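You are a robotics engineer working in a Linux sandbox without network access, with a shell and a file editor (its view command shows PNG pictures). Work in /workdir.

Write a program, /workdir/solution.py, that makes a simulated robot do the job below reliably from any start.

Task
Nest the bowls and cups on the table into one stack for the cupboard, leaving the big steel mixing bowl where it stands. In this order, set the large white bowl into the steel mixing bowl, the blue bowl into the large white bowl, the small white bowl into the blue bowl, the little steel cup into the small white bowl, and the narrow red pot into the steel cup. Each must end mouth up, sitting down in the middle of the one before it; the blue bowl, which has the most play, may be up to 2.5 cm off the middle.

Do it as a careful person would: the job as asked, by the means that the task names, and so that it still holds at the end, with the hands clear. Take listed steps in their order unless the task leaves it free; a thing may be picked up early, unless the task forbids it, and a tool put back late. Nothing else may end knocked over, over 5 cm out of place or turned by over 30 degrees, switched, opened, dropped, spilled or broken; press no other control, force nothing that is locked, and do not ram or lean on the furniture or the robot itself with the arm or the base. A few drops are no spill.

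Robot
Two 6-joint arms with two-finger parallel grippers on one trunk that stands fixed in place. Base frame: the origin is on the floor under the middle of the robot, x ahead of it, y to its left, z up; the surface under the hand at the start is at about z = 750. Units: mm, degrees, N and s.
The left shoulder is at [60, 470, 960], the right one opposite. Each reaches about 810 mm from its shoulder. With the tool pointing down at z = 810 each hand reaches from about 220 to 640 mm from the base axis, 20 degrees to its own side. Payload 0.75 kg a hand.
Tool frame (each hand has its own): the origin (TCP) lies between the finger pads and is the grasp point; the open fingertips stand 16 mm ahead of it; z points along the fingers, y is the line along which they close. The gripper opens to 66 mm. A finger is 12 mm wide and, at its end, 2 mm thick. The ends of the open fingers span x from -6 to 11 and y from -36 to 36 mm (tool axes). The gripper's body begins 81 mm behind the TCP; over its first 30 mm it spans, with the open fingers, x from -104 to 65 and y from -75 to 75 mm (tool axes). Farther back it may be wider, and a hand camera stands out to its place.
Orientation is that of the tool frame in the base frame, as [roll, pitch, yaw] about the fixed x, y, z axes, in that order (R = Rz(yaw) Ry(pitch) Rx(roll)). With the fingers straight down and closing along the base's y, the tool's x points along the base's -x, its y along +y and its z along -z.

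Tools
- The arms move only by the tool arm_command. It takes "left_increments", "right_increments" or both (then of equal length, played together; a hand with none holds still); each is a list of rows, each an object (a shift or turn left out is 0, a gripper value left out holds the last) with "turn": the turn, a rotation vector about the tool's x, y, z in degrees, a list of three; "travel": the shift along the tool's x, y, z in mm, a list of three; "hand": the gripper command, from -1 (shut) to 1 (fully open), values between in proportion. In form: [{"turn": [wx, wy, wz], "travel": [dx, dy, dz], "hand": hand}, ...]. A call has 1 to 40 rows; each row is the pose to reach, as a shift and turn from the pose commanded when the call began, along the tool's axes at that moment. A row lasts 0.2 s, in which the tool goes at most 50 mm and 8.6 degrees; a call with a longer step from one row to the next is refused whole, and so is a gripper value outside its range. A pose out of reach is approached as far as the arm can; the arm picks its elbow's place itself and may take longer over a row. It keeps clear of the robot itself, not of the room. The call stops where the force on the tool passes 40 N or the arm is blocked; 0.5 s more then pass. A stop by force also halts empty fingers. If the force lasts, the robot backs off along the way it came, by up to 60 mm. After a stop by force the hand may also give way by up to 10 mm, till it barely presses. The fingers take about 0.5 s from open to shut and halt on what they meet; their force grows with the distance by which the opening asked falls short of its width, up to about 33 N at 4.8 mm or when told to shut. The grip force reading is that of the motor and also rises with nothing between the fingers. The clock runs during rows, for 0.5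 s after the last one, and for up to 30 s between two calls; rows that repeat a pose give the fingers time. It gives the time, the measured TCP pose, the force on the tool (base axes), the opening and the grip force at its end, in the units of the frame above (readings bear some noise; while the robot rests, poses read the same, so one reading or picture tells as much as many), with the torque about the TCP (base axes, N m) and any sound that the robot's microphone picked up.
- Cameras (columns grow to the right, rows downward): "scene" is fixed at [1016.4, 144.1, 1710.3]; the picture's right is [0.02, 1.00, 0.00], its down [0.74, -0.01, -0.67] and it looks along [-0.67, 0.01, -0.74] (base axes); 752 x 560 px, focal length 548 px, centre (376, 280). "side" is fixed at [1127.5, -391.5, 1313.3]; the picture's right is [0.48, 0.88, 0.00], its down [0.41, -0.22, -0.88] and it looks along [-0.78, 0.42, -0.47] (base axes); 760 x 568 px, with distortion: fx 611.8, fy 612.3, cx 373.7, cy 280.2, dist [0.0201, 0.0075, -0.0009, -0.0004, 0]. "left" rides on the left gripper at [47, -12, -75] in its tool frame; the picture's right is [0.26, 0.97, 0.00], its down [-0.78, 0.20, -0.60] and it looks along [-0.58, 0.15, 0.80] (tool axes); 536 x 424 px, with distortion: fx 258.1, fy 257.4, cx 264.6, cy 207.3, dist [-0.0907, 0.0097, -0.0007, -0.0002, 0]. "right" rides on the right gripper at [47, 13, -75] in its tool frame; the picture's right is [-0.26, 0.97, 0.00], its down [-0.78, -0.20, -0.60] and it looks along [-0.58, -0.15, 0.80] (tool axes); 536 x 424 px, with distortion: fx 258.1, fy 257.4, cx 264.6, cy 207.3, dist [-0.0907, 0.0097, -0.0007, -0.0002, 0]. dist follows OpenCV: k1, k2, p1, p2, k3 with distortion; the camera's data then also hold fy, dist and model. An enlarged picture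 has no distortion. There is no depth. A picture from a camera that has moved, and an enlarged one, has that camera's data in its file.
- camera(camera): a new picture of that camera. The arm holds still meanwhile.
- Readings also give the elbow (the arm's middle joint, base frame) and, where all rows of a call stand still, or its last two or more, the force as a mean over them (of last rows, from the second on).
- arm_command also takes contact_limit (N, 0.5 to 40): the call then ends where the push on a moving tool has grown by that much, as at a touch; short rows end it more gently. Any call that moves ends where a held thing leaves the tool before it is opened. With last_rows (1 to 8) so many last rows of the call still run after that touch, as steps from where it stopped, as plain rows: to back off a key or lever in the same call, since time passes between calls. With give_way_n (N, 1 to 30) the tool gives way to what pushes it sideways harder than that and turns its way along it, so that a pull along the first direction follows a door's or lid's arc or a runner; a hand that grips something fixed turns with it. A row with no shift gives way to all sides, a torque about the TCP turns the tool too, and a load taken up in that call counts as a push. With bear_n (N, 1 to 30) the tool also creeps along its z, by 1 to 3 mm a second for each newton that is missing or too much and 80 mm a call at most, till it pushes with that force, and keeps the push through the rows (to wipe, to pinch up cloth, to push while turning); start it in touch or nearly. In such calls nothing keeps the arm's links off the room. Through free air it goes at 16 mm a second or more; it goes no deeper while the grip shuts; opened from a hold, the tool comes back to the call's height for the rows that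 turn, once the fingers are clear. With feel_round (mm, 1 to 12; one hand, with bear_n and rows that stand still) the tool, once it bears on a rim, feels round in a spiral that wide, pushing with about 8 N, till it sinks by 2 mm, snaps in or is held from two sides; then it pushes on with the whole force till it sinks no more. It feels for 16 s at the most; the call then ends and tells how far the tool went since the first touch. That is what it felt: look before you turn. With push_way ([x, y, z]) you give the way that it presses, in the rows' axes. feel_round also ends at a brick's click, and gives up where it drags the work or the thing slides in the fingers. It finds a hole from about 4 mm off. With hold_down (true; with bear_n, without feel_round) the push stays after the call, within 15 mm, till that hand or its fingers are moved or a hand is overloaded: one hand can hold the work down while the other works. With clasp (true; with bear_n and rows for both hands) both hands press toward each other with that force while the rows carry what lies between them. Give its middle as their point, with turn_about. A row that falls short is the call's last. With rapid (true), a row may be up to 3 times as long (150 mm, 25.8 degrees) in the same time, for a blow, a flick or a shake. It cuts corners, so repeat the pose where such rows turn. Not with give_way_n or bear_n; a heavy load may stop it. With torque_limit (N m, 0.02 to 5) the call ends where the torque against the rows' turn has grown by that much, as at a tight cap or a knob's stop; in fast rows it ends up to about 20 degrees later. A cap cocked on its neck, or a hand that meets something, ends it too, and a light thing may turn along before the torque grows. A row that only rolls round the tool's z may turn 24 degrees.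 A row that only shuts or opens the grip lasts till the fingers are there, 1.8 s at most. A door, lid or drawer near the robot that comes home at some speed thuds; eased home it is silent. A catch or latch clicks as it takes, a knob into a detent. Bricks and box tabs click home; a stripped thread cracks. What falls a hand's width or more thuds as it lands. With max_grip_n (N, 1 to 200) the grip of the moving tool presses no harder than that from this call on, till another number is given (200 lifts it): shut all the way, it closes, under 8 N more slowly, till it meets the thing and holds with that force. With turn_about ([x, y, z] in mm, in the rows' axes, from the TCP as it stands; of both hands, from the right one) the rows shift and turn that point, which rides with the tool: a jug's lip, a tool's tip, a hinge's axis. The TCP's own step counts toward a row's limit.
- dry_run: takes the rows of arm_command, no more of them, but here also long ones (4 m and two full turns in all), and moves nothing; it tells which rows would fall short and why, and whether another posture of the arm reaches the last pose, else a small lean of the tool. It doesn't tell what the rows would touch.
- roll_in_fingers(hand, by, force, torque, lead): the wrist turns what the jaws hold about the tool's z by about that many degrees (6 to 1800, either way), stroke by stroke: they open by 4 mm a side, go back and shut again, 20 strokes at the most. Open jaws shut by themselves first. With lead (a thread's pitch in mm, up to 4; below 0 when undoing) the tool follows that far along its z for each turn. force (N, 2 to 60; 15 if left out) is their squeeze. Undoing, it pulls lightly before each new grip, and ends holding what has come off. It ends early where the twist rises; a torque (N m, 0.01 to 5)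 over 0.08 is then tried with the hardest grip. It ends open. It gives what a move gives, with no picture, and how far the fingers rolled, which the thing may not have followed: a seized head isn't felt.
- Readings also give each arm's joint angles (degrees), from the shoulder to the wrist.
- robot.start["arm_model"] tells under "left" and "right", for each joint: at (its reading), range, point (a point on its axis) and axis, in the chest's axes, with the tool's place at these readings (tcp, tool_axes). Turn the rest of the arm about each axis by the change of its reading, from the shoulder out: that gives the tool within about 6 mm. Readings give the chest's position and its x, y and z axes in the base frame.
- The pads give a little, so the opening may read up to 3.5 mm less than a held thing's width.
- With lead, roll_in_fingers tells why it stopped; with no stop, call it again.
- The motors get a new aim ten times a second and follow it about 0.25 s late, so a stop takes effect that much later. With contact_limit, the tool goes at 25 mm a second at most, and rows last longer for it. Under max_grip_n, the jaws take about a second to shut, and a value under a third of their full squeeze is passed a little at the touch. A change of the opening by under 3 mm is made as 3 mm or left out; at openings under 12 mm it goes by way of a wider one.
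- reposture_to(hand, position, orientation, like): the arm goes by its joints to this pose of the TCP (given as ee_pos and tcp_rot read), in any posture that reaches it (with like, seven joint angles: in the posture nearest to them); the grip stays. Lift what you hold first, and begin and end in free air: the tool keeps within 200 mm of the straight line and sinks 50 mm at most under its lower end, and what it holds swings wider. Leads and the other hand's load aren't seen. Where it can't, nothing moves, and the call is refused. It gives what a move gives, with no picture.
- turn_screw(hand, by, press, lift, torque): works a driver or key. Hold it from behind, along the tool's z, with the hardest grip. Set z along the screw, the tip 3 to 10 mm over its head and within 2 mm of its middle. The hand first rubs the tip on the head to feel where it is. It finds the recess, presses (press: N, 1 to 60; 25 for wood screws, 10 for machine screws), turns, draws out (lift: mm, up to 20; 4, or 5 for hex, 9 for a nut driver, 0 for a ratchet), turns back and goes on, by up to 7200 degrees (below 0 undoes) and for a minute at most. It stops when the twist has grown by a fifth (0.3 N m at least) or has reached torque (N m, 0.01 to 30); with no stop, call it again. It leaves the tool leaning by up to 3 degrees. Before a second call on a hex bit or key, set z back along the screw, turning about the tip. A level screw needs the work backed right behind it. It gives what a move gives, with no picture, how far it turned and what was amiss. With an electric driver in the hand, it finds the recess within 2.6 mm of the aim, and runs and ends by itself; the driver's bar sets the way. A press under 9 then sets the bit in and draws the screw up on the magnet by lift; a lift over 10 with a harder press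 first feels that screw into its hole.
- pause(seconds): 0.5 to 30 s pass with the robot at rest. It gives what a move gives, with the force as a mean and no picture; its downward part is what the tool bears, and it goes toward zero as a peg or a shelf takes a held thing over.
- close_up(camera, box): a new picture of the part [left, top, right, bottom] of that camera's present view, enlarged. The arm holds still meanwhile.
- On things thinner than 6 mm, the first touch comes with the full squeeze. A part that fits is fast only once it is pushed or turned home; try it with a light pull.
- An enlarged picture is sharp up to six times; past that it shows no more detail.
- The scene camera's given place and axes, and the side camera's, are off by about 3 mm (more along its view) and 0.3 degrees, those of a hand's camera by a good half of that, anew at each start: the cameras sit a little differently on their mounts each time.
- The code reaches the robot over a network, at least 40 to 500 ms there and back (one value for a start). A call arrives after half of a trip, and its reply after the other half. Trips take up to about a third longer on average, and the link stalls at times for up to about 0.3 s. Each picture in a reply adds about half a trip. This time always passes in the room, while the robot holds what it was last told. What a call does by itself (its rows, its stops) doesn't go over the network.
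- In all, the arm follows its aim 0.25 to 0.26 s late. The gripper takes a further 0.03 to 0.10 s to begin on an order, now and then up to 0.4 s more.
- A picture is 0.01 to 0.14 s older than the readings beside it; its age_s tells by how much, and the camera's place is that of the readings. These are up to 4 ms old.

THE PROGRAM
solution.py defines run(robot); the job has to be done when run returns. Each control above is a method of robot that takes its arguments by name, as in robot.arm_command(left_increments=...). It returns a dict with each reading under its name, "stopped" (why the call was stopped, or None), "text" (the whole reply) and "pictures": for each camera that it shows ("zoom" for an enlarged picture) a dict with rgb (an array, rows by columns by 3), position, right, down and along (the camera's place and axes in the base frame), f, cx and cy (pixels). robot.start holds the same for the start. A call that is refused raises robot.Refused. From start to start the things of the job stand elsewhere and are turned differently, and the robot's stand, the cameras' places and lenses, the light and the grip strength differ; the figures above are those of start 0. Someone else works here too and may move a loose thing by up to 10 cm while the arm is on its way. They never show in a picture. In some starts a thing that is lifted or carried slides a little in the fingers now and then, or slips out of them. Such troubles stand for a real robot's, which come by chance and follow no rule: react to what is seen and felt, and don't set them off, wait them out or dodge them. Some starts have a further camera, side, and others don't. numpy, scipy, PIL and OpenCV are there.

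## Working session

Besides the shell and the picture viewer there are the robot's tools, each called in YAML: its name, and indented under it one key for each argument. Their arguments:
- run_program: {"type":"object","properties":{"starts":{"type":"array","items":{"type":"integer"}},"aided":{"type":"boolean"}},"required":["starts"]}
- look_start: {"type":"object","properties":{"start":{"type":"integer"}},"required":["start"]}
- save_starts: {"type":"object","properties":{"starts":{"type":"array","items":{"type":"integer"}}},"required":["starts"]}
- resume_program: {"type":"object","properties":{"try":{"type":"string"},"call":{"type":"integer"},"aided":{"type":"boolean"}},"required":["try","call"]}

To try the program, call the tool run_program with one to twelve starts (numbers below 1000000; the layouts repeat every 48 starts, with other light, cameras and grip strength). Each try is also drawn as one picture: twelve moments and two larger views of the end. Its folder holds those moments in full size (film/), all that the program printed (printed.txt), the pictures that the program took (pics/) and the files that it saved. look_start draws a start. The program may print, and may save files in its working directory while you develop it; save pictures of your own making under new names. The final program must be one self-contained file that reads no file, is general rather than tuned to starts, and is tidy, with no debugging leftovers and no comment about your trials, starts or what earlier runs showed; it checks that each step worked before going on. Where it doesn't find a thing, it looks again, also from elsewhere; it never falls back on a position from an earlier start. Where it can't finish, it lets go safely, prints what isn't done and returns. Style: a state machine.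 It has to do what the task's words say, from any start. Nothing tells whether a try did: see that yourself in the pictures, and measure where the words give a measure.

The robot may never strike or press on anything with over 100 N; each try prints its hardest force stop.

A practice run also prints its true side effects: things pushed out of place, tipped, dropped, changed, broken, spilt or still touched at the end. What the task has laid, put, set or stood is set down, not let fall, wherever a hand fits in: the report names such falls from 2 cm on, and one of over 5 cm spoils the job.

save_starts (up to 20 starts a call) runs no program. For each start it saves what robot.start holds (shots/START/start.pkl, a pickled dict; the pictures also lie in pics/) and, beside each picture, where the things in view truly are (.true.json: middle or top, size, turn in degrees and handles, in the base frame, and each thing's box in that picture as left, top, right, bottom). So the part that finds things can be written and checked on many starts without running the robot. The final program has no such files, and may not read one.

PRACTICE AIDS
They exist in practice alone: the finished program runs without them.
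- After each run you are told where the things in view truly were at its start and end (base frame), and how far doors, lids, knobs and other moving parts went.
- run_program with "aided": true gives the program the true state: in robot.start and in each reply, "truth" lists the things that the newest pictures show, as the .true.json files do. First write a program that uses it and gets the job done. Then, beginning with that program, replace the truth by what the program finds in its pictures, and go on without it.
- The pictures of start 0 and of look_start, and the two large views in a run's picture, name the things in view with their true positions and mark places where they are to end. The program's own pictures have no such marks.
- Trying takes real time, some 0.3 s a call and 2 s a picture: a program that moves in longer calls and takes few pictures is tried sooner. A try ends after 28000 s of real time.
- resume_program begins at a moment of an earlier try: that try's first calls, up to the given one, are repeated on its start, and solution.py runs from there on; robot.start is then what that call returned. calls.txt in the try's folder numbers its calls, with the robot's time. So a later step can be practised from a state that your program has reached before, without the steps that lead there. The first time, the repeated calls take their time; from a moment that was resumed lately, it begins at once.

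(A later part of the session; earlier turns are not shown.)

run_program:
  starts: [2,26,39,41]
  aided: true

```text
start 2: the program ran to its end; ended at 266 s after 144 calls; force stops 0; side effects: none; picture: runs/016_start2/film.png
truly, at the start (base frame, mm): serving bowl middle [520.0, 310.0, 808.0], turned -90.0 degrees; mixing bowl top [480.0, 50.0, 754.0], turned -90.0 degrees; fruit bowl middle [500.0, -200.0, 786.0], turned -90.0 degrees; serving bowl top [520.0, 310.0, 761.0], turned -90.0 degrees; cereal bowl middle [253.0, 284.0, 785.0], turned 91.0 degrees; fruit bowl top [500.0, -200.0, 761.0], turned -90.0 degrees; dosing cup middle [281.0, -36.0, 788.0], turned 176.0 degrees; bowl top [253.0, 284.0, 761.0], turned 91.0 degrees; spoon pot middle [251.0, -270.0, 793.0], turned 154.0 degrees; grinder cup top [281.0, -36.0, 754.0], turned 176.0 degrees; steel mixing bowl middle [480.0, 50.0, 812.0], turned -90.0 degrees
truly, at the end (base frame, mm): serving bowl middle [480.0, 46.0, 812.0], turned -107.0 degrees; fruit bowl middle [488.0, 44.0, 801.0], turned -79.0 degrees; cereal bowl middle [488.0, 47.0, 810.0], turned 121.0 degrees; fruit bowl top [488.0, 44.0, 776.0], turned -79.0 degrees; dosing cup middle [488.0, 47.0, 832.0], turned -155.0 degrees; bowl top [488.0, 47.0, 787.0], turned 121.0 degrees; spoon pot middle [489.0, 48.0, 844.0], turned -64.0 degrees; grinder cup top [489.0, 49.0, 798.0], turned -155.0 degrees
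Done: all five are nested in the steel mixing bowl

start 26: the program ran to its end; ended at 673 s after 363 calls; force stops 1, the hardest at 40 N; side effects: none; picture: runs/016_start26/film.png
truly, at the start (base frame, mm): serving bowl middle [620.0, 260.0, 808.0], turned -90.0 degrees; mixing bowl top [580.0, 0.0, 754.0], turned -90.0 degrees; fruit bowl middle [600.0, -250.0, 786.0], turned -90.0 degrees; serving bowl top [620.0, 260.0, 761.0], turned -90.0 degrees; cereal bowl middle [400.0, 210.0, 785.0], turned -90.0 degrees; fruit bowl top [600.0, -250.0, 761.0], turned -90.0 degrees; dosing cup middle [398.0, -4.0, 788.0], turned -3.0 degrees; bowl top [400.0, 210.0, 761.0], turned -90.0 degrees; spoon pot middle [331.0, -252.0, 793.0], turned -36.0 degrees; grinder cup top [398.0, -4.0, 754.0], turned -3.0 degrees; steel mixing bowl middle [580.0, 0.0, 812.0], turned -90.0 degrees
truly, at the end (base frame, mm): serving bowl middle [579.0, 2.0, 812.0], turned -91.0 degrees; fruit bowl middle [583.0, -2.0, 801.0], turned -8.0 degrees; cereal bowl middle [585.0, 0.0, 811.0], turned 155.0 degrees; fruit bowl top [583.0, -2.0, 776.0], turned -8.0 degrees; dosing cup middle [406.0, -11.0, 788.0], turned -117.0 degrees; bowl top [585.0, 0.0, 787.0], turned 155.0 degrees; spoon pot middle [331.0, -252.0, 793.0], turned -36.0 degrees; grinder cup top [406.0, -11.0, 754.0], turned -117.0 degrees
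lift: stopped in row 9 (right hand): the held thing left the tool; the commanded pose is now the measured one
lift: stopped in row 15 (right hand): the held thing left the tool; the commanded pose is now the measured one
lower: stopped in row 5 (left hand): the force on the tool passed its limit at 40 N (the readings are from aft
carry: the steel cup cannot be set in as it is held
carry: the steel cup cannot be set in as it is held
carry: the steel cup cannot be set in as it is held
carry: the steel cup cannot be set in as it is held
carry: the steel cup cannot be set in as it is held
carry: the steel cup cannot be set in as it is held
carry: the steel cup cannot be set in as it is held
carry: the steel cup cannot be set in as it is held
carry: the steel cup cannot be set in as it is held
Not done: not in the stack: steel cup, red pot

start 39: the program ran to its end; ended at 298 s after 147 calls; force stops 0; side effects: none; picture: runs/016_start39/film.png
truly, at the start (base frame, mm): serving bowl middle [520.0, 310.0, 808.0], turned -90.0 degrees; mixing bowl top [480.0, 50.0, 754.0], turned -90.0 degrees; fruit bowl middle [500.0, -200.0, 786.0], turned -90.0 degrees; serving bowl top [520.0, 310.0, 761.0], turned -90.0 degrees; cereal bowl middle [255.0, 323.0, 785.0], turned -4.0 degrees; fruit bowl top [500.0, -200.0, 761.0], turned -90.0 degrees; dosing cup middle [266.0, 61.0, 788.0], turned 116.0 degrees; bowl top [255.0, 323.0, 761.0], turned -4.0 degrees; spoon pot middle [228.0, -110.0, 793.0], turned -167.0 degrees; grinder cup top [266.0, 61.0, 754.0], turned 116.0 degrees; steel mixing bowl middle [480.0, 50.0, 812.0], turned -90.0 degrees
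truly, at the end (base frame, mm): serving bowl middle [479.0, 47.0, 812.0], turned -105.0 degrees; fruit bowl middle [483.0, 42.0, 801.0], turned -86.0 degrees; cereal bowl middle [486.0, 43.0, 810.0], turned -133.0 degrees; dosing cup middle [486.0, 43.0, 832.0], turned 164.0 degrees; spoon pot middle [487.0, 42.0, 843.0], turned -86.0 degrees; grinder cup top [488.0, 40.0, 798.0], turned 164.0 degrees
Done: all five are nested in the steel mixing bowl

start 41: the program ran to its end; ended at 255 s after 144 calls; force stops 0; side effects: none; picture: runs/016_start41/film.png
truly, at the start (base frame, mm): serving bowl middle [470.0, 260.0, 808.0], turned -90.0 degrees; mixing bowl top [430.0, 0.0, 754.0], turned -90.0 degrees; fruit bowl middle [450.0, -250.0, 786.0], turned -90.0 degrees; serving bowl top [470.0, 260.0, 761.0], turned -90.0 degrees; cereal bowl middle [243.0, 228.0, 785.0], turned -179.0 degrees; fruit bowl top [450.0, -250.0, 761.0], turned -90.0 degrees; dosing cup middle [215.0, -43.0, 788.0], turned 162.0 degrees; bowl top [243.0, 228.0, 761.0], turned -179.0 degrees; spoon pot middle [211.0, -314.0, 793.0], turned -91.0 degrees; grinder cup top [215.0, -43.0, 754.0], turned 162.0 degrees; steel mixing bowl middle [430.0, 0.0, 812.0], turned -90.0 degrees
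truly, at the end (base frame, mm): serving bowl middle [430.0, 0.0, 812.0], turned -111.0 degrees; mixing bowl top [430.0, 0.0, 754.0], turned -90.0 degrees; fruit bowl middle [433.0, -1.0, 801.0], turned -76.0 degrees; serving bowl top [430.0, 0.0, 765.0], turned -111.0 degrees; cereal bowl middle [435.0, 2.0, 810.0], turned 39.0 degrees; fruit bowl top [433.0, -1.0, 776.0], turned -76.0 degrees; dosing cup middle [435.0, 1.0, 832.0], turned 87.0 degrees; bowl top [435.0, 2.0, 787.0], turned 39.0 degrees; spoon pot middle [434.0, 0.0, 843.0], turned 68.0 degrees; grinder cup top [435.0, 4.0, 798.0], turned 87.0 degrees
Done: all five are nested in the steel mixing bowl
```

```bash
cd /workdir && ls && wc -l src/*.py debug.py
```

```text
__pycache__
build.sh
debug.py
dev.py
ed.py
exp1.py
exp2.py
exp3.py
kin0.py
lib0.py
mont.py
pics
prof.py
runs
shots
solution.py
src
src_v1
start0
t_cal.py
t_depth.py
t_force.py
t_lag.py
t_plan.py
t_post.py
t_reach.py
t_scene.py
t_settle.py
t_truth.py
util.py
  162 src/a_head.py
  289 src/b_vision.py
  277 src/c_arm.py
  156 src/d_plan.py
  412 src/e_job.py
   98 debug.py
 1394 total
```

```bash
cd /workdir && cat src/a_head.py src/d_plan.py
```

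```text
"""Nest five bowls and cups, in order, in the steel mixing bowl.

Every vessel is known by its rim, a circle of known size. Rims are fitted to the
edges in the pictures; the same fits tell how far a hand truly is from where its
motors say, and how a vessel sits in the fingers. A vessel is pinched by its wall,
carried over the stack, lowered under the eye of the hand's camera and let go when
it sits. A state machine (class Job) checks each step before it takes the next.
"""
from dataclasses import dataclass, replace

import cv2
import numpy as np
from scipy.spatial.transform import Rotation

TABLE_Z = 750.0
UP = np.array([0.0, 0.0, 1.0])
HANDS = ("left", "right")


# ---------------------------------------------------------------- the vessels

@dataclass(frozen=True)
class Vessel:
    """Shape (mm) of a vessel, and how it is held and nested."""
    name: str
    colour: str
    outline: tuple    # (height, outer radius), from the foot to the rim
    lip: float        # width of the rim's top
    seat: float       # height of its foot over the foot of the vessel it sits in
    play: float       # how far off that vessel's middle it may end
    aim: float        # how exactly it is brought over that middle
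    lean: float       # slope of the wall under the rim, degrees
    bite: float       # how far the fingertips reach down the wall
    weight: float     # N
    rock: float       # degrees by which it may be tipped as it is set down

    @property
    def height(self):
        return self.outline[-1][0]

    @property
    def radius(self):
        return self.outline[-1][1]


MIXING_BOWL = Vessel("steel mixing bowl", "steel", ((0, 52), (25, 85), (65, 111), (119, 123), (124.7, 129.6)),
                     lip=6.7, seat=0, play=0, aim=0, lean=0, bite=0, weight=0, rock=0)
LARGE_BOWL = Vessel("large white bowl", "white", ((0, 42), (10, 46), (35, 74), (65, 91), (116, 104.4)),
                    lip=4.6, seat=4, play=12, aim=2, lean=12, bite=35, weight=6.0, rock=9)
BLUE_BOWL = Vessel("blue bowl", "blue", ((0, 30), (8, 33), (22, 51), (42, 64), (71, 71.5)),
                   lip=4.3, seat=11, play=18, aim=2, lean=13, bite=25, weight=2.7, rock=18)
SMALL_BOWL = Vessel("small white bowl", "white", ((0, 26), (8, 29), (22, 45), (42, 56), (69, 63.7)),
                    lip=4.4, seat=11, play=9, aim=1.5, lean=12, bite=22, weight=2.2, rock=7.5)
STEEL_CUP = Vessel("steel cup", "steel", ((0, 35), (75, 39.5)),
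                   lip=1.9, seat=19, play=9, aim=0.9, lean=3, bite=24, weight=1.2, rock=0)
RED_POT = Vessel("red pot", "red", ((0, 30), (85, 31.8)),
                 lip=3.0, seat=4, play=8, aim=1.5, lean=1.5, bite=17, weight=1.5, rock=0)
STACK = (MIXING_BOWL, LARGE_BOWL, BLUE_BOWL, SMALL_BOWL, STEEL_CUP, RED_POT)


# ------------------------------------------------------------------- geometry

def unit(v):
    return v / np.maximum(np.linalg.norm(v, axis=-1, keepdims=True), 1e-9)


def turn(axis, degrees):
    """Rotation matrix about the x (0), y (1) or z (2) axis."""
    c, s = np.cos(np.radians(degrees)), np.sin(np.radians(degrees))
    return np.roll([[1, 0, 0], [0, c, -s], [0, s, c]], (axis, axis), (0, 1))


def pose(rotation, position):
    matrix = np.eye(4)
    matrix[:3, :3], matrix[:3, 3] = rotation, position
    return matrix


def shifted(frame, offset):
    return pose(frame[:3, :3], frame[:3, 3] + offset)


def apply(frame, points):
    return np.asarray(points, float) @ frame[:3, :3].T + frame[:3, 3]


def twist(motion, pivot):
    """The rigid motion [shift in mm, turn in degrees] about a pivot."""
    rotation = Rotation.from_rotvec(motion[3:], degrees=True).as_matrix()
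    return pose(rotation, pivot + motion[:3] - rotation @ pivot)


def motion_between(start, end):
    """The [shift, turn] that takes one pose to another."""
    rotation = Rotation.from_matrix(end[:3, :3] @ start[:3, :3].T)
    return np.r_[end[:3, 3] - start[:3, 3], rotation.as_rotvec(degrees=True)]


def distance_between(start, end):
    """How far apart two poses are; a degree counts as a millimetre, height and heading count half."""
    return float(np.linalg.norm(motion_between(start, end) * [1, 1, 0.5, 1, 1, 0.5]))


def angle_between(a, b):
    return float(np.degrees(np.arccos(np.clip(a @ b, -1, 1))))


@dataclass(frozen=True, eq=False)
class Rim:
    """Where a vessel is: the middle of its rim and the way its mouth faces."""
    vessel: Vessel
    centre: np.ndarray
    axis: np.ndarray

    @property
    def tilt(self):
        return angle_between(self.axis, UP)

    @property
    def foot(self):
        return self.centre - self.vessel.height * self.axis

    def moved(self, frame):
        return Rim(self.vessel, apply(frame, self.centre), frame[:3, :3] @ self.axis)

    def spokes(self, count):
        """Unit vectors from the middle to evenly spaced points of the rim."""
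        first = unit(np.cross(self.axis, np.eye(3)[np.argmin(np.abs(self.axis))]))
        angles = np.arange(count)[:, None] * 2 * np.pi / count
        return np.cos(angles) * first + np.sin(angles) * np.cross(self.axis, first)

    def cylindrical(self, points):
        """Height over the foot and distance from the axis."""
        offset = points - self.foot
        height = offset @ self.axis
        return height, np.sqrt(np.maximum((offset ** 2).sum(-1) - height ** 2, 0))

    def distance(self, points, origin):
        """The least distance of the points from this vessel's wall; negative where they have crossed it from the origin."""
        levels, radii = np.transpose(self.vessel.outline)
        wall, half = np.linspace(0, levels[-1], 24), self.vessel.lip / 2
        height, distance = self.cylindrical(points)
        gaps = np.hypot(height[:, None] - wall, distance[:, None] + half - np.interp(wall, levels, radii)).min(1)
        inside = distance + half < np.interp(height, levels, radii)
        crossed = (height < levels[-1]) & (inside != (self.cylindrical(origin)[1] < radii[-1]))
        return float(np.where(crossed, -gaps, gaps).min() - half)

    def hides(self, eye, points):
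        """Which of the points lie behind this vessel's wall, seen from the eye."""
        levels, radii = np.transpose(self.vessel.outline)
        height, distance = self.cylindrical(points)
        rise = self.cylindrical(eye)[0] - height
        beside = (height > 0) & (height < levels[-1])
        inside = beside & (distance < np.interp(height, levels, radii))
        outside = (beside & ~inside) | (height <= 0)
        for level, radius in self.vessel.outline:
            share = (level - height) / np.where(np.abs(rise) < 1e-6, 1e-6, rise)
            crosses = (share > 0) & (share < 1)
            within = self.cylindrical(points + share[..., None] * (eye - points))[1] < radius
            inside, outside = inside | (crosses & within), outside | (crosses & ~within)
        return inside & outside


# ------------------------------------------------------------------- planning

STACK_TOP = TABLE_Z + MIXING_BOWL.height
CARRY_Z = STACK_TOP + 28     # of a carried vessel's foot
TRAVEL_Z = STACK_TOP + 70    # of the TCP of an empty hand
SHELF_EDGE_X, SHELF_TOP_Z = 175.0, 838.0    # the robot's own shelf, which bears the arms
OPENING, LOOSENED = 30.0, 13.0              # finger gaps to take a wall, and to let it go

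BODY = np.array([(x, y, -81) for x in (-30, 0, 30) for y in range(-75, 76, 15)]
                + [(x, y, z) for x, z in ((54, -70), (65, -84), (-50, -105), (-70, -104), (-87, -98), (-104, -92))
                   for y in (-22, 0, 22)], float)
FINGER_BACK = np.array([[np.interp(-z, -np.array(FINGER)[:, 0], np.array(FINGER)[:, column]) for column in (edge, 3)] + [z]
                        for z in range(-58, 3, 4) for edge in (1, 2)])


def clearance(tool, rims, gap):
    """Room round the hand's body and round its fingers, from these vessels, the table and the robot's stand."""
    fingers = apply(tool, np.vstack([(FINGER_BACK + [0, gap / 2, 0]) * [1, side, 1] for side in (1, -1)]))
    body = apply(tool, BODY)
    x, y, z = np.vstack([body, fingers]).T
    from_base = np.hypot(x - SHOULDER[0], np.abs(y) + SHOULDER[1])
    fixed = [np.hypot(np.maximum(beside, 0), np.maximum(above, 0)).min()
             for beside, above in ((x - SHELF_EDGE_X, z - SHELF_TOP_Z), (from_base - 115, z - SHELF_TOP_Z - 12),
                                   (from_base - 85, z - SHOULDER[2]), (0 * x, z - TABLE_Z))]
    return (min(fixed + [rim.distance(body, tool[:3, 3]) for rim in rims]),
            min([rim.distance(fingers, tool[:3, 3]) for rim in rims], default=np.inf))


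@dataclass(frozen=True, eq=False)
class Pinch:
    """A way to take a vessel by its wall."""
    arm: Arm
    outward: np.ndarray    # from the vessel's middle toward the fingers
    swing: float           # degrees by which the fingers slant along the wall, which adds reach
    bite: float

    def wall(self, rim):
        """The pinched point of the rim, and the axes of a hand that points straight down the wall."""
        vessel = rim.vessel
        outward = unit(self.outward - (self.outward @ rim.axis) * rim.axis)
        down = -unit(rim.axis + np.tan(np.radians(vessel.lean)) * outward)
        along = self.arm.side * np.cross(outward, rim.axis)
        return pose(np.column_stack([along, np.cross(down, along), down]),
                    rim.centre + (0.985 * vessel.radius - vessel.lip / 2) * outward)

    def tool(self, rim, clear=None):
        """The tool pose that holds the rim or, with clear, has its fingertips that far over it."""
        slant = turn(1, self.swing)
        tips = np.array([0.6 * self.bite * np.tan(np.radians(self.swing)), 0, self.bite if clear is None else -clear])
        return self.wall(rim) @ pose(slant, tips - FINGER[0][0] * slant[:, 2])

    def lookout(self, rim):
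        """Where the hand stops on its way to look at the vessel."""
        tool = self.tool(rim, clear=20)
        return self.arm.raised(tool, max(TRAVEL_Z - tool[2, 3], 70) * UP)


def seat_in(container, vessel):
    """The rim of a vessel that sits in the middle of the container."""
    return Rim(vessel, container.foot + (vessel.seat + vessel.height) * container.axis, container.axis)


def entry_height(vessel):
    """From this height over its seat down, a vessel has to be on the container's axis."""
    return STEEL_CUP.height + 12 if vessel is RED_POT else 45


def carried_to(tool, held, goal, spin=0.0, rock=0.0):
    """The tool pose that brings the held rim to the goal.

    It is turned least from the given pose, then spun about the goal's axis, and then rocked
    on the far edge of the vessel's foot, which draws the outer finger off the container's wall.
    The foot is set short of the middle by as much as it slides when the vessel rocks back.
    """
    rim = held.moved(tool)
    upright = Rotation.align_vectors([goal.axis], [rim.axis])[0]
    rotation = (Rotation.from_rotvec(spin * goal.axis, degrees=True) * upright).as_matrix()
    there = pose(rotation, goal.centre - rotation @ rim.centre) @ tool
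    hinge = unit(np.cross(there[:3, 3] - goal.centre, goal.axis))
    edge = goal.foot + goal.vessel.outline[0][1] * np.cross(hinge, goal.axis) + 20 * goal.axis
    return twist(np.r_[0, 0, 0, rock * hinge], edge) @ there


def strain(arm, tools, room):
    """A cost for working at these poses with this much room round the hand; infinite where it can't be done."""
    joints = np.array([arm.joints_for(tool) for tool in tools])
    body_room, finger_room = room
    if joint_room(joints) < 0 or body_room < 4 or finger_room < -8:
        return np.inf
    return (max(51 - joints[:, 2].min(), 0) ** 2 / 15 + max(joints[:, 2].max() - 155, 0)
            + max(25 - joints[:, 4].min(), 0) + max(10 - joint_room(joints), 0) * 2
            + np.abs(joints[:, 3]).max() / 10 + max(30 - body_room, 0) ** 2 / 10 + max(9 - finger_room, 0) ** 2)


@dataclass(frozen=True, eq=False)
class Setting:
    """A way to set a held vessel on its seat."""
    cost: float
    tool: np.ndarray
    rock: float
    short: float    # mm that it has to stop over the seat, where the hand fits in no further


def plan_setting(arm, tool, held, seat, rims):
    """The best setting, or None."""
    options, vessel = [], seat.vessel
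    for short in (0, 5, 10):
        for spin in range(-180, 180, 8):
            for rock in np.linspace(0, vessel.rock, 7 if vessel.rock else 1):
                there = shifted(carried_to(tool, held, seat, spin, rock), short * seat.axis)
                poses = [there, shifted(there, entry_height(vessel) / 3 * seat.axis)]
                if joint_room(arm.joints_for(poses[1])) < 0:
                    break
                roll = abs(arm.joints_for(there)[5] + 90)
                cost = strain(arm, poses, clearance(there, rims, LOOSENED)) + roll / 10 + rock + 16 * short
                if np.isfinite(cost):
                    options.append(Setting(cost, there, rock, short))
        if any(setting.cost < 16 * (short + 5) for setting in options):
            break
    return min(options, key=lambda setting: setting.cost, default=None)


def pinch_options(arm, swing, bite, rim, seat, others):
    """Costs and pinches, round the rim, that take the vessel to its seat."""
    vessel, outward = rim.vessel, seat.spokes(1)[0]
    sample = Pinch(arm, outward, swing, bite).tool(seat)
    drooping = seat.moved(twist(np.r_[0, 0, 0, min(vessel.weight, 3) * np.cross(outward, seat.axis)], sample[:3, 3]))
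    setting = plan_setting(arm, sample, drooping.moved(np.linalg.inv(sample)), seat, others)
    if setting is None:
        return
    final = arm.joints_for(setting.tool)
    cost = setting.cost + 0.5 * abs(swing - (24 if vessel.radius < 50 else 0)) + 8 * (vessel.bite - bite)
    for outward in rim.spokes(36):
        pinch = Pinch(arm, outward, swing, bite)
        tool = pinch.tool(rim)
        joints = arm.joints_for(tool)
        if joint_room(joints) >= 0:
            total = (cost + strain(arm, [tool, pinch.tool(rim, clear=30)], clearance(tool, others, OPENING))
                     + abs(final[5] - joints[5]) / 30)
            if np.isfinite(total) and joint_room(leg(joints, final, 60)) >= 0:
                yield total, pinch


def plan_pinch(arms, rim, seat, rims):
    """The best way to take this vessel to its seat, or None. It bites less deep only where room is short."""
    others = [other for other in rims if other.vessel is not rim.vessel]
    near = [arm for arm in arms if np.linalg.norm((rim.centre * [1, -arm.side, 1] - SHOULDER)[:2]) < 780]
    options = [(np.inf, None)]
    for bite in (rim.vessel.bite, rim.vessel.bite - 6):
        options += [option for arm in near for swing in range(0, 43, 6)
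                    for option in pinch_options(arm, swing, bite, rim, seat, others)]
        cost, pinch = min(options, key=lambda option: option[0])
        if cost < 70:
            break
    return pinch
```

```bash
cd /workdir && cat src/e_job.py
```

```text
# -------------------------------------------------------------------- the job

WORK_MIDDLE, WORK_SPAN = (480.0, 0.0), (310, 520)
FIXED_CAMERA_DOUBT = np.diag([4, 4, 4, 0.35, 0.35, 0.35])
MOST_TROUBLES = 8    # with one vessel
MOST_RESEATS = 4
MOST_TILT = 7.0      # degrees, of a vessel that has just been set in


class Job:
    """The state machine. Each state is a method that returns the next state."""

    def __init__(self, robot):
        self.robot = robot
        self.arms = [Arm(robot, hand) for hand in HANDS]
        self.fixed_cameras = [name for name in ("scene", "side") if name in robot.start["pictures"]]
        self.scene = View(robot.start["pictures"]["scene"])
        self.seeming_rise = 0.0    # by so much the scene camera shows the large bowl too high
        self.rims = {}             # where each vessel that is not in a hand was last seen
        self.homes = {}            # where on the table each was taken from
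        self.level = 1             # so many vessels make up the stack
        self.troubles, self.reseats = {vessel: 0 for vessel in STACK}, 0
        self.arm, self.pinch, self.setting = self.arms[0], None, None
        self.making_way = False    # the vessel in hand comes out, so that one under it can be set right

    def run(self):
        state = self.prepare
        while state:
            try:
                state = state()
            except (Trouble, self.robot.Refused) as trouble:
                print(f"{state.__name__}: {trouble}")
                state = self.after_trouble(state)

    def after_trouble(self, state):
        if state == self.give_up:
            return self.report
        self.troubles[self.vessel] += 1
        return self.give_up if self.troubles[self.vessel] > MOST_TROUBLES else self.recover

    @property
    def vessel(self):
        return STACK[min(self.level, len(STACK) - 1)]

    @property
    def known(self):
        return list(self.rims.values())

    @property
    def carried(self):
        return [arm.load for arm in self.arms if arm.held]

    @property
    def seat(self):
        return seat_in(self.rims[STACK[self.level - 1]], self.vessel)

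    # ---- seeing

    def align(self, view, pivot, doubt):
        """Correct the view's camera by the rims in it, and follow vessels that have been moved.

        Gives the vessels seen and the covariance of the correction.
        """
        given = view.frame
        for again in (True, False):
            view.frame = given
            motion, covariance = fit_rims(view, self.known, self.carried, pivot, doubt)
            view.frame = np.linalg.inv(twist(motion, pivot)) @ given
            marks = {rim.vessel: support(view, rim, self.known + self.carried) for rim in self.known}
            seen = [vessel for vessel, (share, borne) in marks.items() if share > 0.1 and borne > 0.6]
            missing = [vessel for vessel, (share, borne) in marks.items() if share > 0.25 and borne <= 0.6]
            if sum(marks[vessel][0] for vessel in seen) < 0.15:
                view.frame, seen = given, []
            if not (again and self.follow(view, missing, seen)):
                break
        for vessel in seen:
            if marks[vessel][0] > 0.45 and vessel in STACK[self.level:]:
                self.rims[vessel] = refit(view, self.rims[vessel], self.known + self.carried, [1, 1, 0, 0, 0, 0])
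        return seen, covariance

    def follow(self, view, missing, seen):
        """Look round for vessels that are not where they were. Tells whether any was found."""
        stack, moved = STACK[:self.level], False
        if any(vessel in seen for vessel in stack):
            missing = [vessel for vessel in missing if vessel not in stack]
        for vessel in missing:
            if vessel in stack[1:]:
                continue
            found, merit = search(view, self.rims[vessel], self.known + self.carried, (135, 135))
            if merit > 0.65:
                offset = (found.centre - self.rims[vessel].centre) * [1, 1, 0]
                for member in stack if vessel in stack else [vessel]:
                    self.rims[member] = self.rims[member].moved(pose(np.eye(3), offset))
                moved = True
        return moved

    def room_view(self, picture):
        view = View(picture)
        for arm in self.arms:
            view.mask_limb(arm.limb, 130)
        return view

    def look_from_room(self, camera="scene"):
        view = self.room_view(self.robot.camera(camera=camera)["pictures"][camera])
        return view, self.align(view, view.eye, FIXED_CAMERA_DOUBT)[0]

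    def look_closely(self, rims):
        """An enlarged picture of these rims from the scene camera."""
        rings = self.scene.project(np.vstack([rim.centre + (rim.vessel.radius + 25) * rim.spokes(24) for rim in rims]))
        middle, half = (rings.max(0) + rings.min(0)) / 2, np.maximum(np.ptp(rings, axis=0) / 2, [72, 54])
        box = np.clip([middle - half, middle + half], 0, self.scene.size).astype(int)
        return self.room_view(self.robot.close_up(camera="scene", box=box.ravel().tolist())["pictures"]["zoom"])

    def measure_stack(self, vessels):
        """Fit these rims one by one in an enlarged picture. Gives it and the vessels that it bears out."""
        view, seen = self.look_closely([self.rims[MIXING_BOWL]] + self.carried), []
        for vessel in vessels:
            rim, tilt = self.rims[vessel], 0 if vessel is MIXING_BOWL else 5 if vessel.radius < 50 else 1.5
            rim = refit_from_afar(view, rim, self.known + self.carried, rim.foot, 7, tilt)[0]
            if rim:
                self.rims[vessel] = rim
                seen.append(vessel)
        return view, seen

    def look(self, arm):
        """A picture from a hand: tells where the hand, what it holds and the vessels round it are."""
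        view, tool = arm.view(), arm.tool
        held_seen = arm.held and self.find_held(view, arm)
        before, sensitivity = arm.pose_doubt()
        seen, after = self.align(view, tool[:3, 3], np.linalg.cholesky(before))
        if seen:
            motion = motion_between(tool, view.frame @ np.linalg.inv(arm.camera_mount))
            arm.learn(motion, after, before, sensitivity)
        return view, seen + ([arm.held.vessel] if held_seen else [])

    def find_held(self, view, arm):
        """Fit the held vessel, which may have slid in the fingers. Tells whether enough of it shows."""
        tool = arm.tool
        doubt = np.kron(np.eye(2), tool[:3, :3]) * [2, 1.5, 2.5, 3, 4, 5]
        fits = []
        for scale in (1, 2.5):
            rim = refit(view, arm.load, [], scale * doubt, tool[:3, 3])
            fits.append((*support(view, rim, []), rim))
            if fits[-1][1] > 0.85:
                break
        share, borne, rim = max(fits, key=lambda fit: fit[1])
        if borne > 0.6:
            arm.held = rim.moved(np.linalg.inv(tool))
        return borne > 0.6 and share > 0.3

    def watch_load(self, over_stack=False):
        """See how the held vessel hangs; where the hand's camera shows too little, from the scene camera."""
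        arm, seen = self.arm, self.look(self.arm)[1]
        if self.vessel in seen and (not over_stack or any(vessel in seen for vessel in STACK[:self.level])):
            return
        view, seen = self.measure_stack(STACK[:self.level]) if over_stack else (self.look_closely(self.carried), [])
        if over_stack and not seen:
            raise Trouble("the stack is not where it was")
        pinched = arm.tool[:3, 3]
        rim, rise = refit_from_afar(view, arm.load, self.known, pinched, 10, 3)
        if rim is None:
            raise Trouble(f"the {self.vessel.name} does not hang as it should")
        if self.vessel is LARGE_BOWL:
            rim = view.along_sight(rim, rise - self.seeming_rise)
        # A tilt is laid to the vessel's swinging in the fingers, a shift to the arm.
        tilt = Rotation.align_vectors([rim.axis], [arm.load.axis])[0].as_rotvec(degrees=True)
        arm.held = arm.load.moved(np.linalg.inv(arm.tool) @ twist(np.r_[0, 0, 0, tilt], pinched))
        arm.errors[9:12] += rim.centre - arm.load.centre

    def search_table(self, view):
        """Add the vessels that this view shows standing on the table."""
        for vessel in (*STACK[:4], RED_POT, STEEL_CUP):
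            if vessel not in self.rims:
                anywhere = Rim(vessel, np.r_[WORK_MIDDLE, TABLE_Z + vessel.height], UP)
                found, merit = search(view, anywhere, self.known, WORK_SPAN)
                if merit > 0.6:
                    self.rims[vessel] = replace(found, centre=np.r_[found.centre[:2], anywhere.centre[2]])

    # ---- moving

    def raise_hand(self, arm):
        if arm.tool[2, 3] < TRAVEL_Z - 10:
            arm.move(arm.raised(arm.tool, (TRAVEL_Z - arm.tool[2, 3]) * UP), pace=20)
        arm.get_in_step()

    def raise_load(self):
        arm = self.arm
        if arm.load.foot[2] < CARRY_Z - 5:
            arm.move(arm.raised(arm.tool, (CARRY_Z - arm.load.foot[2]) * UP), pace=14)
        arm.get_in_step()

    def park(self, arm):
        if np.abs(arm.joints - PARKED).max() > 6:
            self.raise_hand(arm)
            arm.go(PARKED, 40, OPENING)

    def overlook(self, arm, joints):
        """Look down on the table from this posture, with the fingers out of the way, and park again."""
        self.raise_hand(arm)
        arm.go(joints, 40, gap=66)
        view, seen = self.look(arm)
        self.park(arm)
        return view, seen

    def over_seat(self, height):
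        """The tool pose that has the held vessel this far over its seat."""
        arm, seat, setting = self.arm, self.seat, self.setting
        seated = carried_to(setting.tool, arm.held, seat, rock=setting.rock)
        return arm.raised(shifted(seated, setting.short * seat.axis), height * seat.axis)

    def let_go(self):
        """Open just enough to free the wall, and draw the fingers off it."""
        arm = self.arm
        arm.take_load(None)
        arm.set_gap(LOOSENED)
        away = -(arm.tool[:3, :3] @ turn(1, -self.pinch.swing))[:, 2]
        arm.move(arm.raised(arm.tool, (self.pinch.bite + 15) * away), pace=5)

    def misfit(self):
        """The lowest vessel of the stack that does not sit upright in the middle of the one under it, or None."""
        for container, vessel in zip(STACK, STACK[1:self.level]):
            rim, on_top = self.rims[vessel], vessel is STACK[self.level - 1] and vessel is not RED_POT
            off = self.rims[container].cylindrical((rim.centre + rim.foot) / 2)[1]
            if off > vessel.play or rim.tilt > (1 if on_top else 1.5) * MOST_TILT:
                return vessel
        return None

    # ---- the states

    def prepare(self):
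        """Let each hand find out where it truly is, and take both out of the scene camera's way."""
        self.search_table(self.scene)
        for arm in self.arms:
            self.overlook(arm, OVERLOOKS[0])
        return self.survey

    def survey(self):
        """Find every vessel, from the room's cameras or else from the hands."""
        for camera in self.fixed_cameras:
            if camera == "scene" or len(self.rims) < len(STACK):
                self.search_table(self.look_from_room(camera)[0])
        if self.vessel in self.homes and self.vessel not in self.rims:
            self.rims[self.vessel] = self.seat
            if self.measure_stack([self.vessel])[1]:
                self.level += 1
                return self.inspect
            del self.rims[self.vessel]
        for joints in OVERLOOKS:
            for arm in self.arms:
                if len(self.rims) < len(STACK):
                    self.search_table(self.overlook(arm, joints)[0])
        for vessel in STACK[:self.level + 1]:
            if vessel not in self.rims:
                self.troubles[self.vessel] += MOST_TROUBLES // 2
                raise Trouble(f"the {vessel.name} is nowhere to be seen")
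        return self.choose

    def choose(self):
        """Pick the hand and the pinch for the next vessel."""
        rim = self.rims[self.vessel]
        if self.vessel is LARGE_BOWL:
            self.seeming_rise = refit_from_afar(self.look_closely([rim]), rim, self.known, rim.centre, 7, 0.3)[1]
        self.pinch = plan_pinch(self.arms, rim, self.seat, self.known)
        if self.pinch is None:
            raise Trouble(f"no hand can bring the {self.vessel.name} to the stack")
        self.arm = self.pinch.arm
        return self.approach

    def approach(self):
        """Bring the open fingers astride the wall, looking again at each stage."""
        arm, pinch, vessel = self.arm, self.pinch, self.vessel
        planned = self.rims[vessel].centre
        arm.move(pinch.lookout(self.rims[vessel]), pace=40, gap=OPENING)
        for clear in (16, None, None, None, None):
            if vessel not in self.look(arm)[1]:
                del self.rims[vessel]
            if vessel not in self.rims or np.linalg.norm(self.rims[vessel].centre - planned) > 20:
                raise Trouble(f"the {vessel.name} is not where it was")
            goal = pinch.tool(self.rims[vessel], clear)
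            miss = motion_between(arm.tool, goal)
            if np.linalg.norm(miss[:3]) < 3 and abs(miss[2]) < 1.8:
                break
            arm.move(goal, pace=12 if clear is None else 20, within=1.8 if clear is None else 4)
        if distance_between(arm.tool, goal) > 4:
            raise Trouble(f"the fingers do not get astride the wall of the {vessel.name}")
        return self.grip

    def grip(self):
        """Shut the fingers; the opening that is left tells that the wall is between them."""
        arm, rim = self.arm, self.rims.pop(self.vessel)
        if self.rims[MIXING_BOWL].cylindrical(rim.centre)[1] > MIXING_BOWL.radius:
            self.homes[self.vessel] = rim
        arm.take_load(rim.moved(np.linalg.inv(arm.tool)))
        arm.set_gap(0)
        self.look(arm)
        return self.lift

    def lift(self):
        """Raise the vessel to carrying height and see how it hangs."""
        self.raise_load()
        self.watch_load()
        return self.put_back if self.making_way else self.carry

    def carry(self):
        """Bring the vessel over the stack, in a way that leaves the hand room to set it in."""
        arm = self.arm
        self.setting = plan_setting(arm, arm.tool, arm.held, self.seat, self.known)
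        if self.setting is None:
            self.making_way = True
            raise Trouble(f"the {self.vessel.name} cannot be set in as it is held")
        arm.move(self.over_seat(CARRY_Z - self.seat.foot[2]), pace=25)
        return self.lower

    def lower(self):
        """Go down the container's axis by stages, centring at each."""
        arm = self.arm
        self.look_from_room()
        self.look(arm)
        for height, pace, within in ((entry_height(self.vessel), 15, 3), (6, 6, self.vessel.aim)):
            for _ in range(3):
                if distance_between(self.over_seat(0), self.setting.tool) > 10:
                    raise Trouble("the stack or the load has shifted")
                arm.move(self.over_seat(height), pace, within)
                self.watch_load(over_stack=True)
                if distance_between(arm.tool, self.over_seat(height)) < 1.5 * within:
                    break
        return self.release

    def release(self):
        """Set the vessel down, and let go once it is seen to have got there."""
        arm = self.arm
        for depth in (3, 6):
            arm.move(self.over_seat(-depth), pace=4)
            self.look(arm)
            if motion_between(self.over_seat(0), arm.tool)[2] < depth + 1:
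                self.rims[self.vessel] = self.seat
                self.level += 1
                self.let_go()
                return self.inspect
        raise Trouble(f"the {self.vessel.name} does not go down on its seat")

    def put_back(self):
        """Set the held vessel down on a free place that a vessel has been taken from."""
        arm, vessel = self.arm, self.vessel
        places = [Rim(vessel, rim.foot + vessel.height * UP, UP) for rim in [self.homes[vessel], *self.homes.values()]
                  if rim.vessel.radius >= vessel.radius and all(
                      other.cylindrical(rim.centre)[1] > other.vessel.radius + vessel.radius for other in self.known)]
        settings = (plan_setting(arm, arm.tool, arm.held, place, self.known) for place in places)
        tool = next((setting.tool for setting in settings if setting), self.pinch.tool(self.homes[vessel]))
        self.raise_load()
        for height, pace in ((CARRY_Z - TABLE_Z, 25), (15, 15), (-3, 4)):
            arm.move(arm.raised(tool, height * UP), pace)
            self.look(arm)
        self.let_go()
        return self.inspect

    def inspect(self):
        """With the hands clear, measure the stack. A vessel that does not sit right is taken up again."""
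        for arm in self.arms:
            self.park(arm)
        self.look_from_room()
        top, self.making_way = STACK[self.level - 1], False
        if top not in self.measure_stack(STACK[:self.level])[1] and top is not MIXING_BOWL:
            if top not in self.overlook(self.arm, OVERLOOKS[1])[1]:
                del self.rims[top]
                self.level -= 1
                raise Trouble(f"the {top.name} is not in the stack")
        misfit = self.misfit()
        if misfit and self.reseats < MOST_RESEATS:
            seat = seat_in(self.rims[STACK[self.level - 2]], top)
            if plan_pinch(self.arms, self.rims[top], seat, self.known):
                print(f"the {misfit.name} does not sit right; taking the {top.name} up again")
                self.level, self.reseats, self.making_way = self.level - 1, self.reseats + 1, misfit is not top
        if self.level == len(STACK):
            return self.report
        return self.choose if self.vessel in self.rims else self.survey

    def recover(self):
        """Go on with what is still in the fingers; else clear the hands and look at everything anew."""
        arm = self.arm
        arm.read(self.robot.pause(seconds=1))
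        if arm.held and arm.pinching:
            return self.lift if self.troubles[self.vessel] % 3 else self.put_back
        if arm.gap < LOOSENED + 4:
            self.let_go()
        for arm in self.arms:
            self.park(arm)
        return self.inspect if MIXING_BOWL in self.rims else self.survey

    def give_up(self):
        """Set down what is held and take the hands clear."""
        if self.arm.held and self.arm.pinching:
            self.put_back()
        elif self.arm.gap < LOOSENED + 4:
            self.let_go()
        for arm in self.arms:
            self.park(arm)
        return self.report

    def report(self):
        left, misfit = STACK[self.level:], self.misfit()
        if left:
            print("Not done: not in the stack: " + ", ".join(vessel.name for vessel in left))
        if misfit:
            print(f"Not done: the {misfit.name} does not sit upright in the middle of the vessel under it")
        if not left and not misfit:
            print("Done: all five are nested in the steel mixing bowl")


def run(robot):
    Job(robot).run()
```

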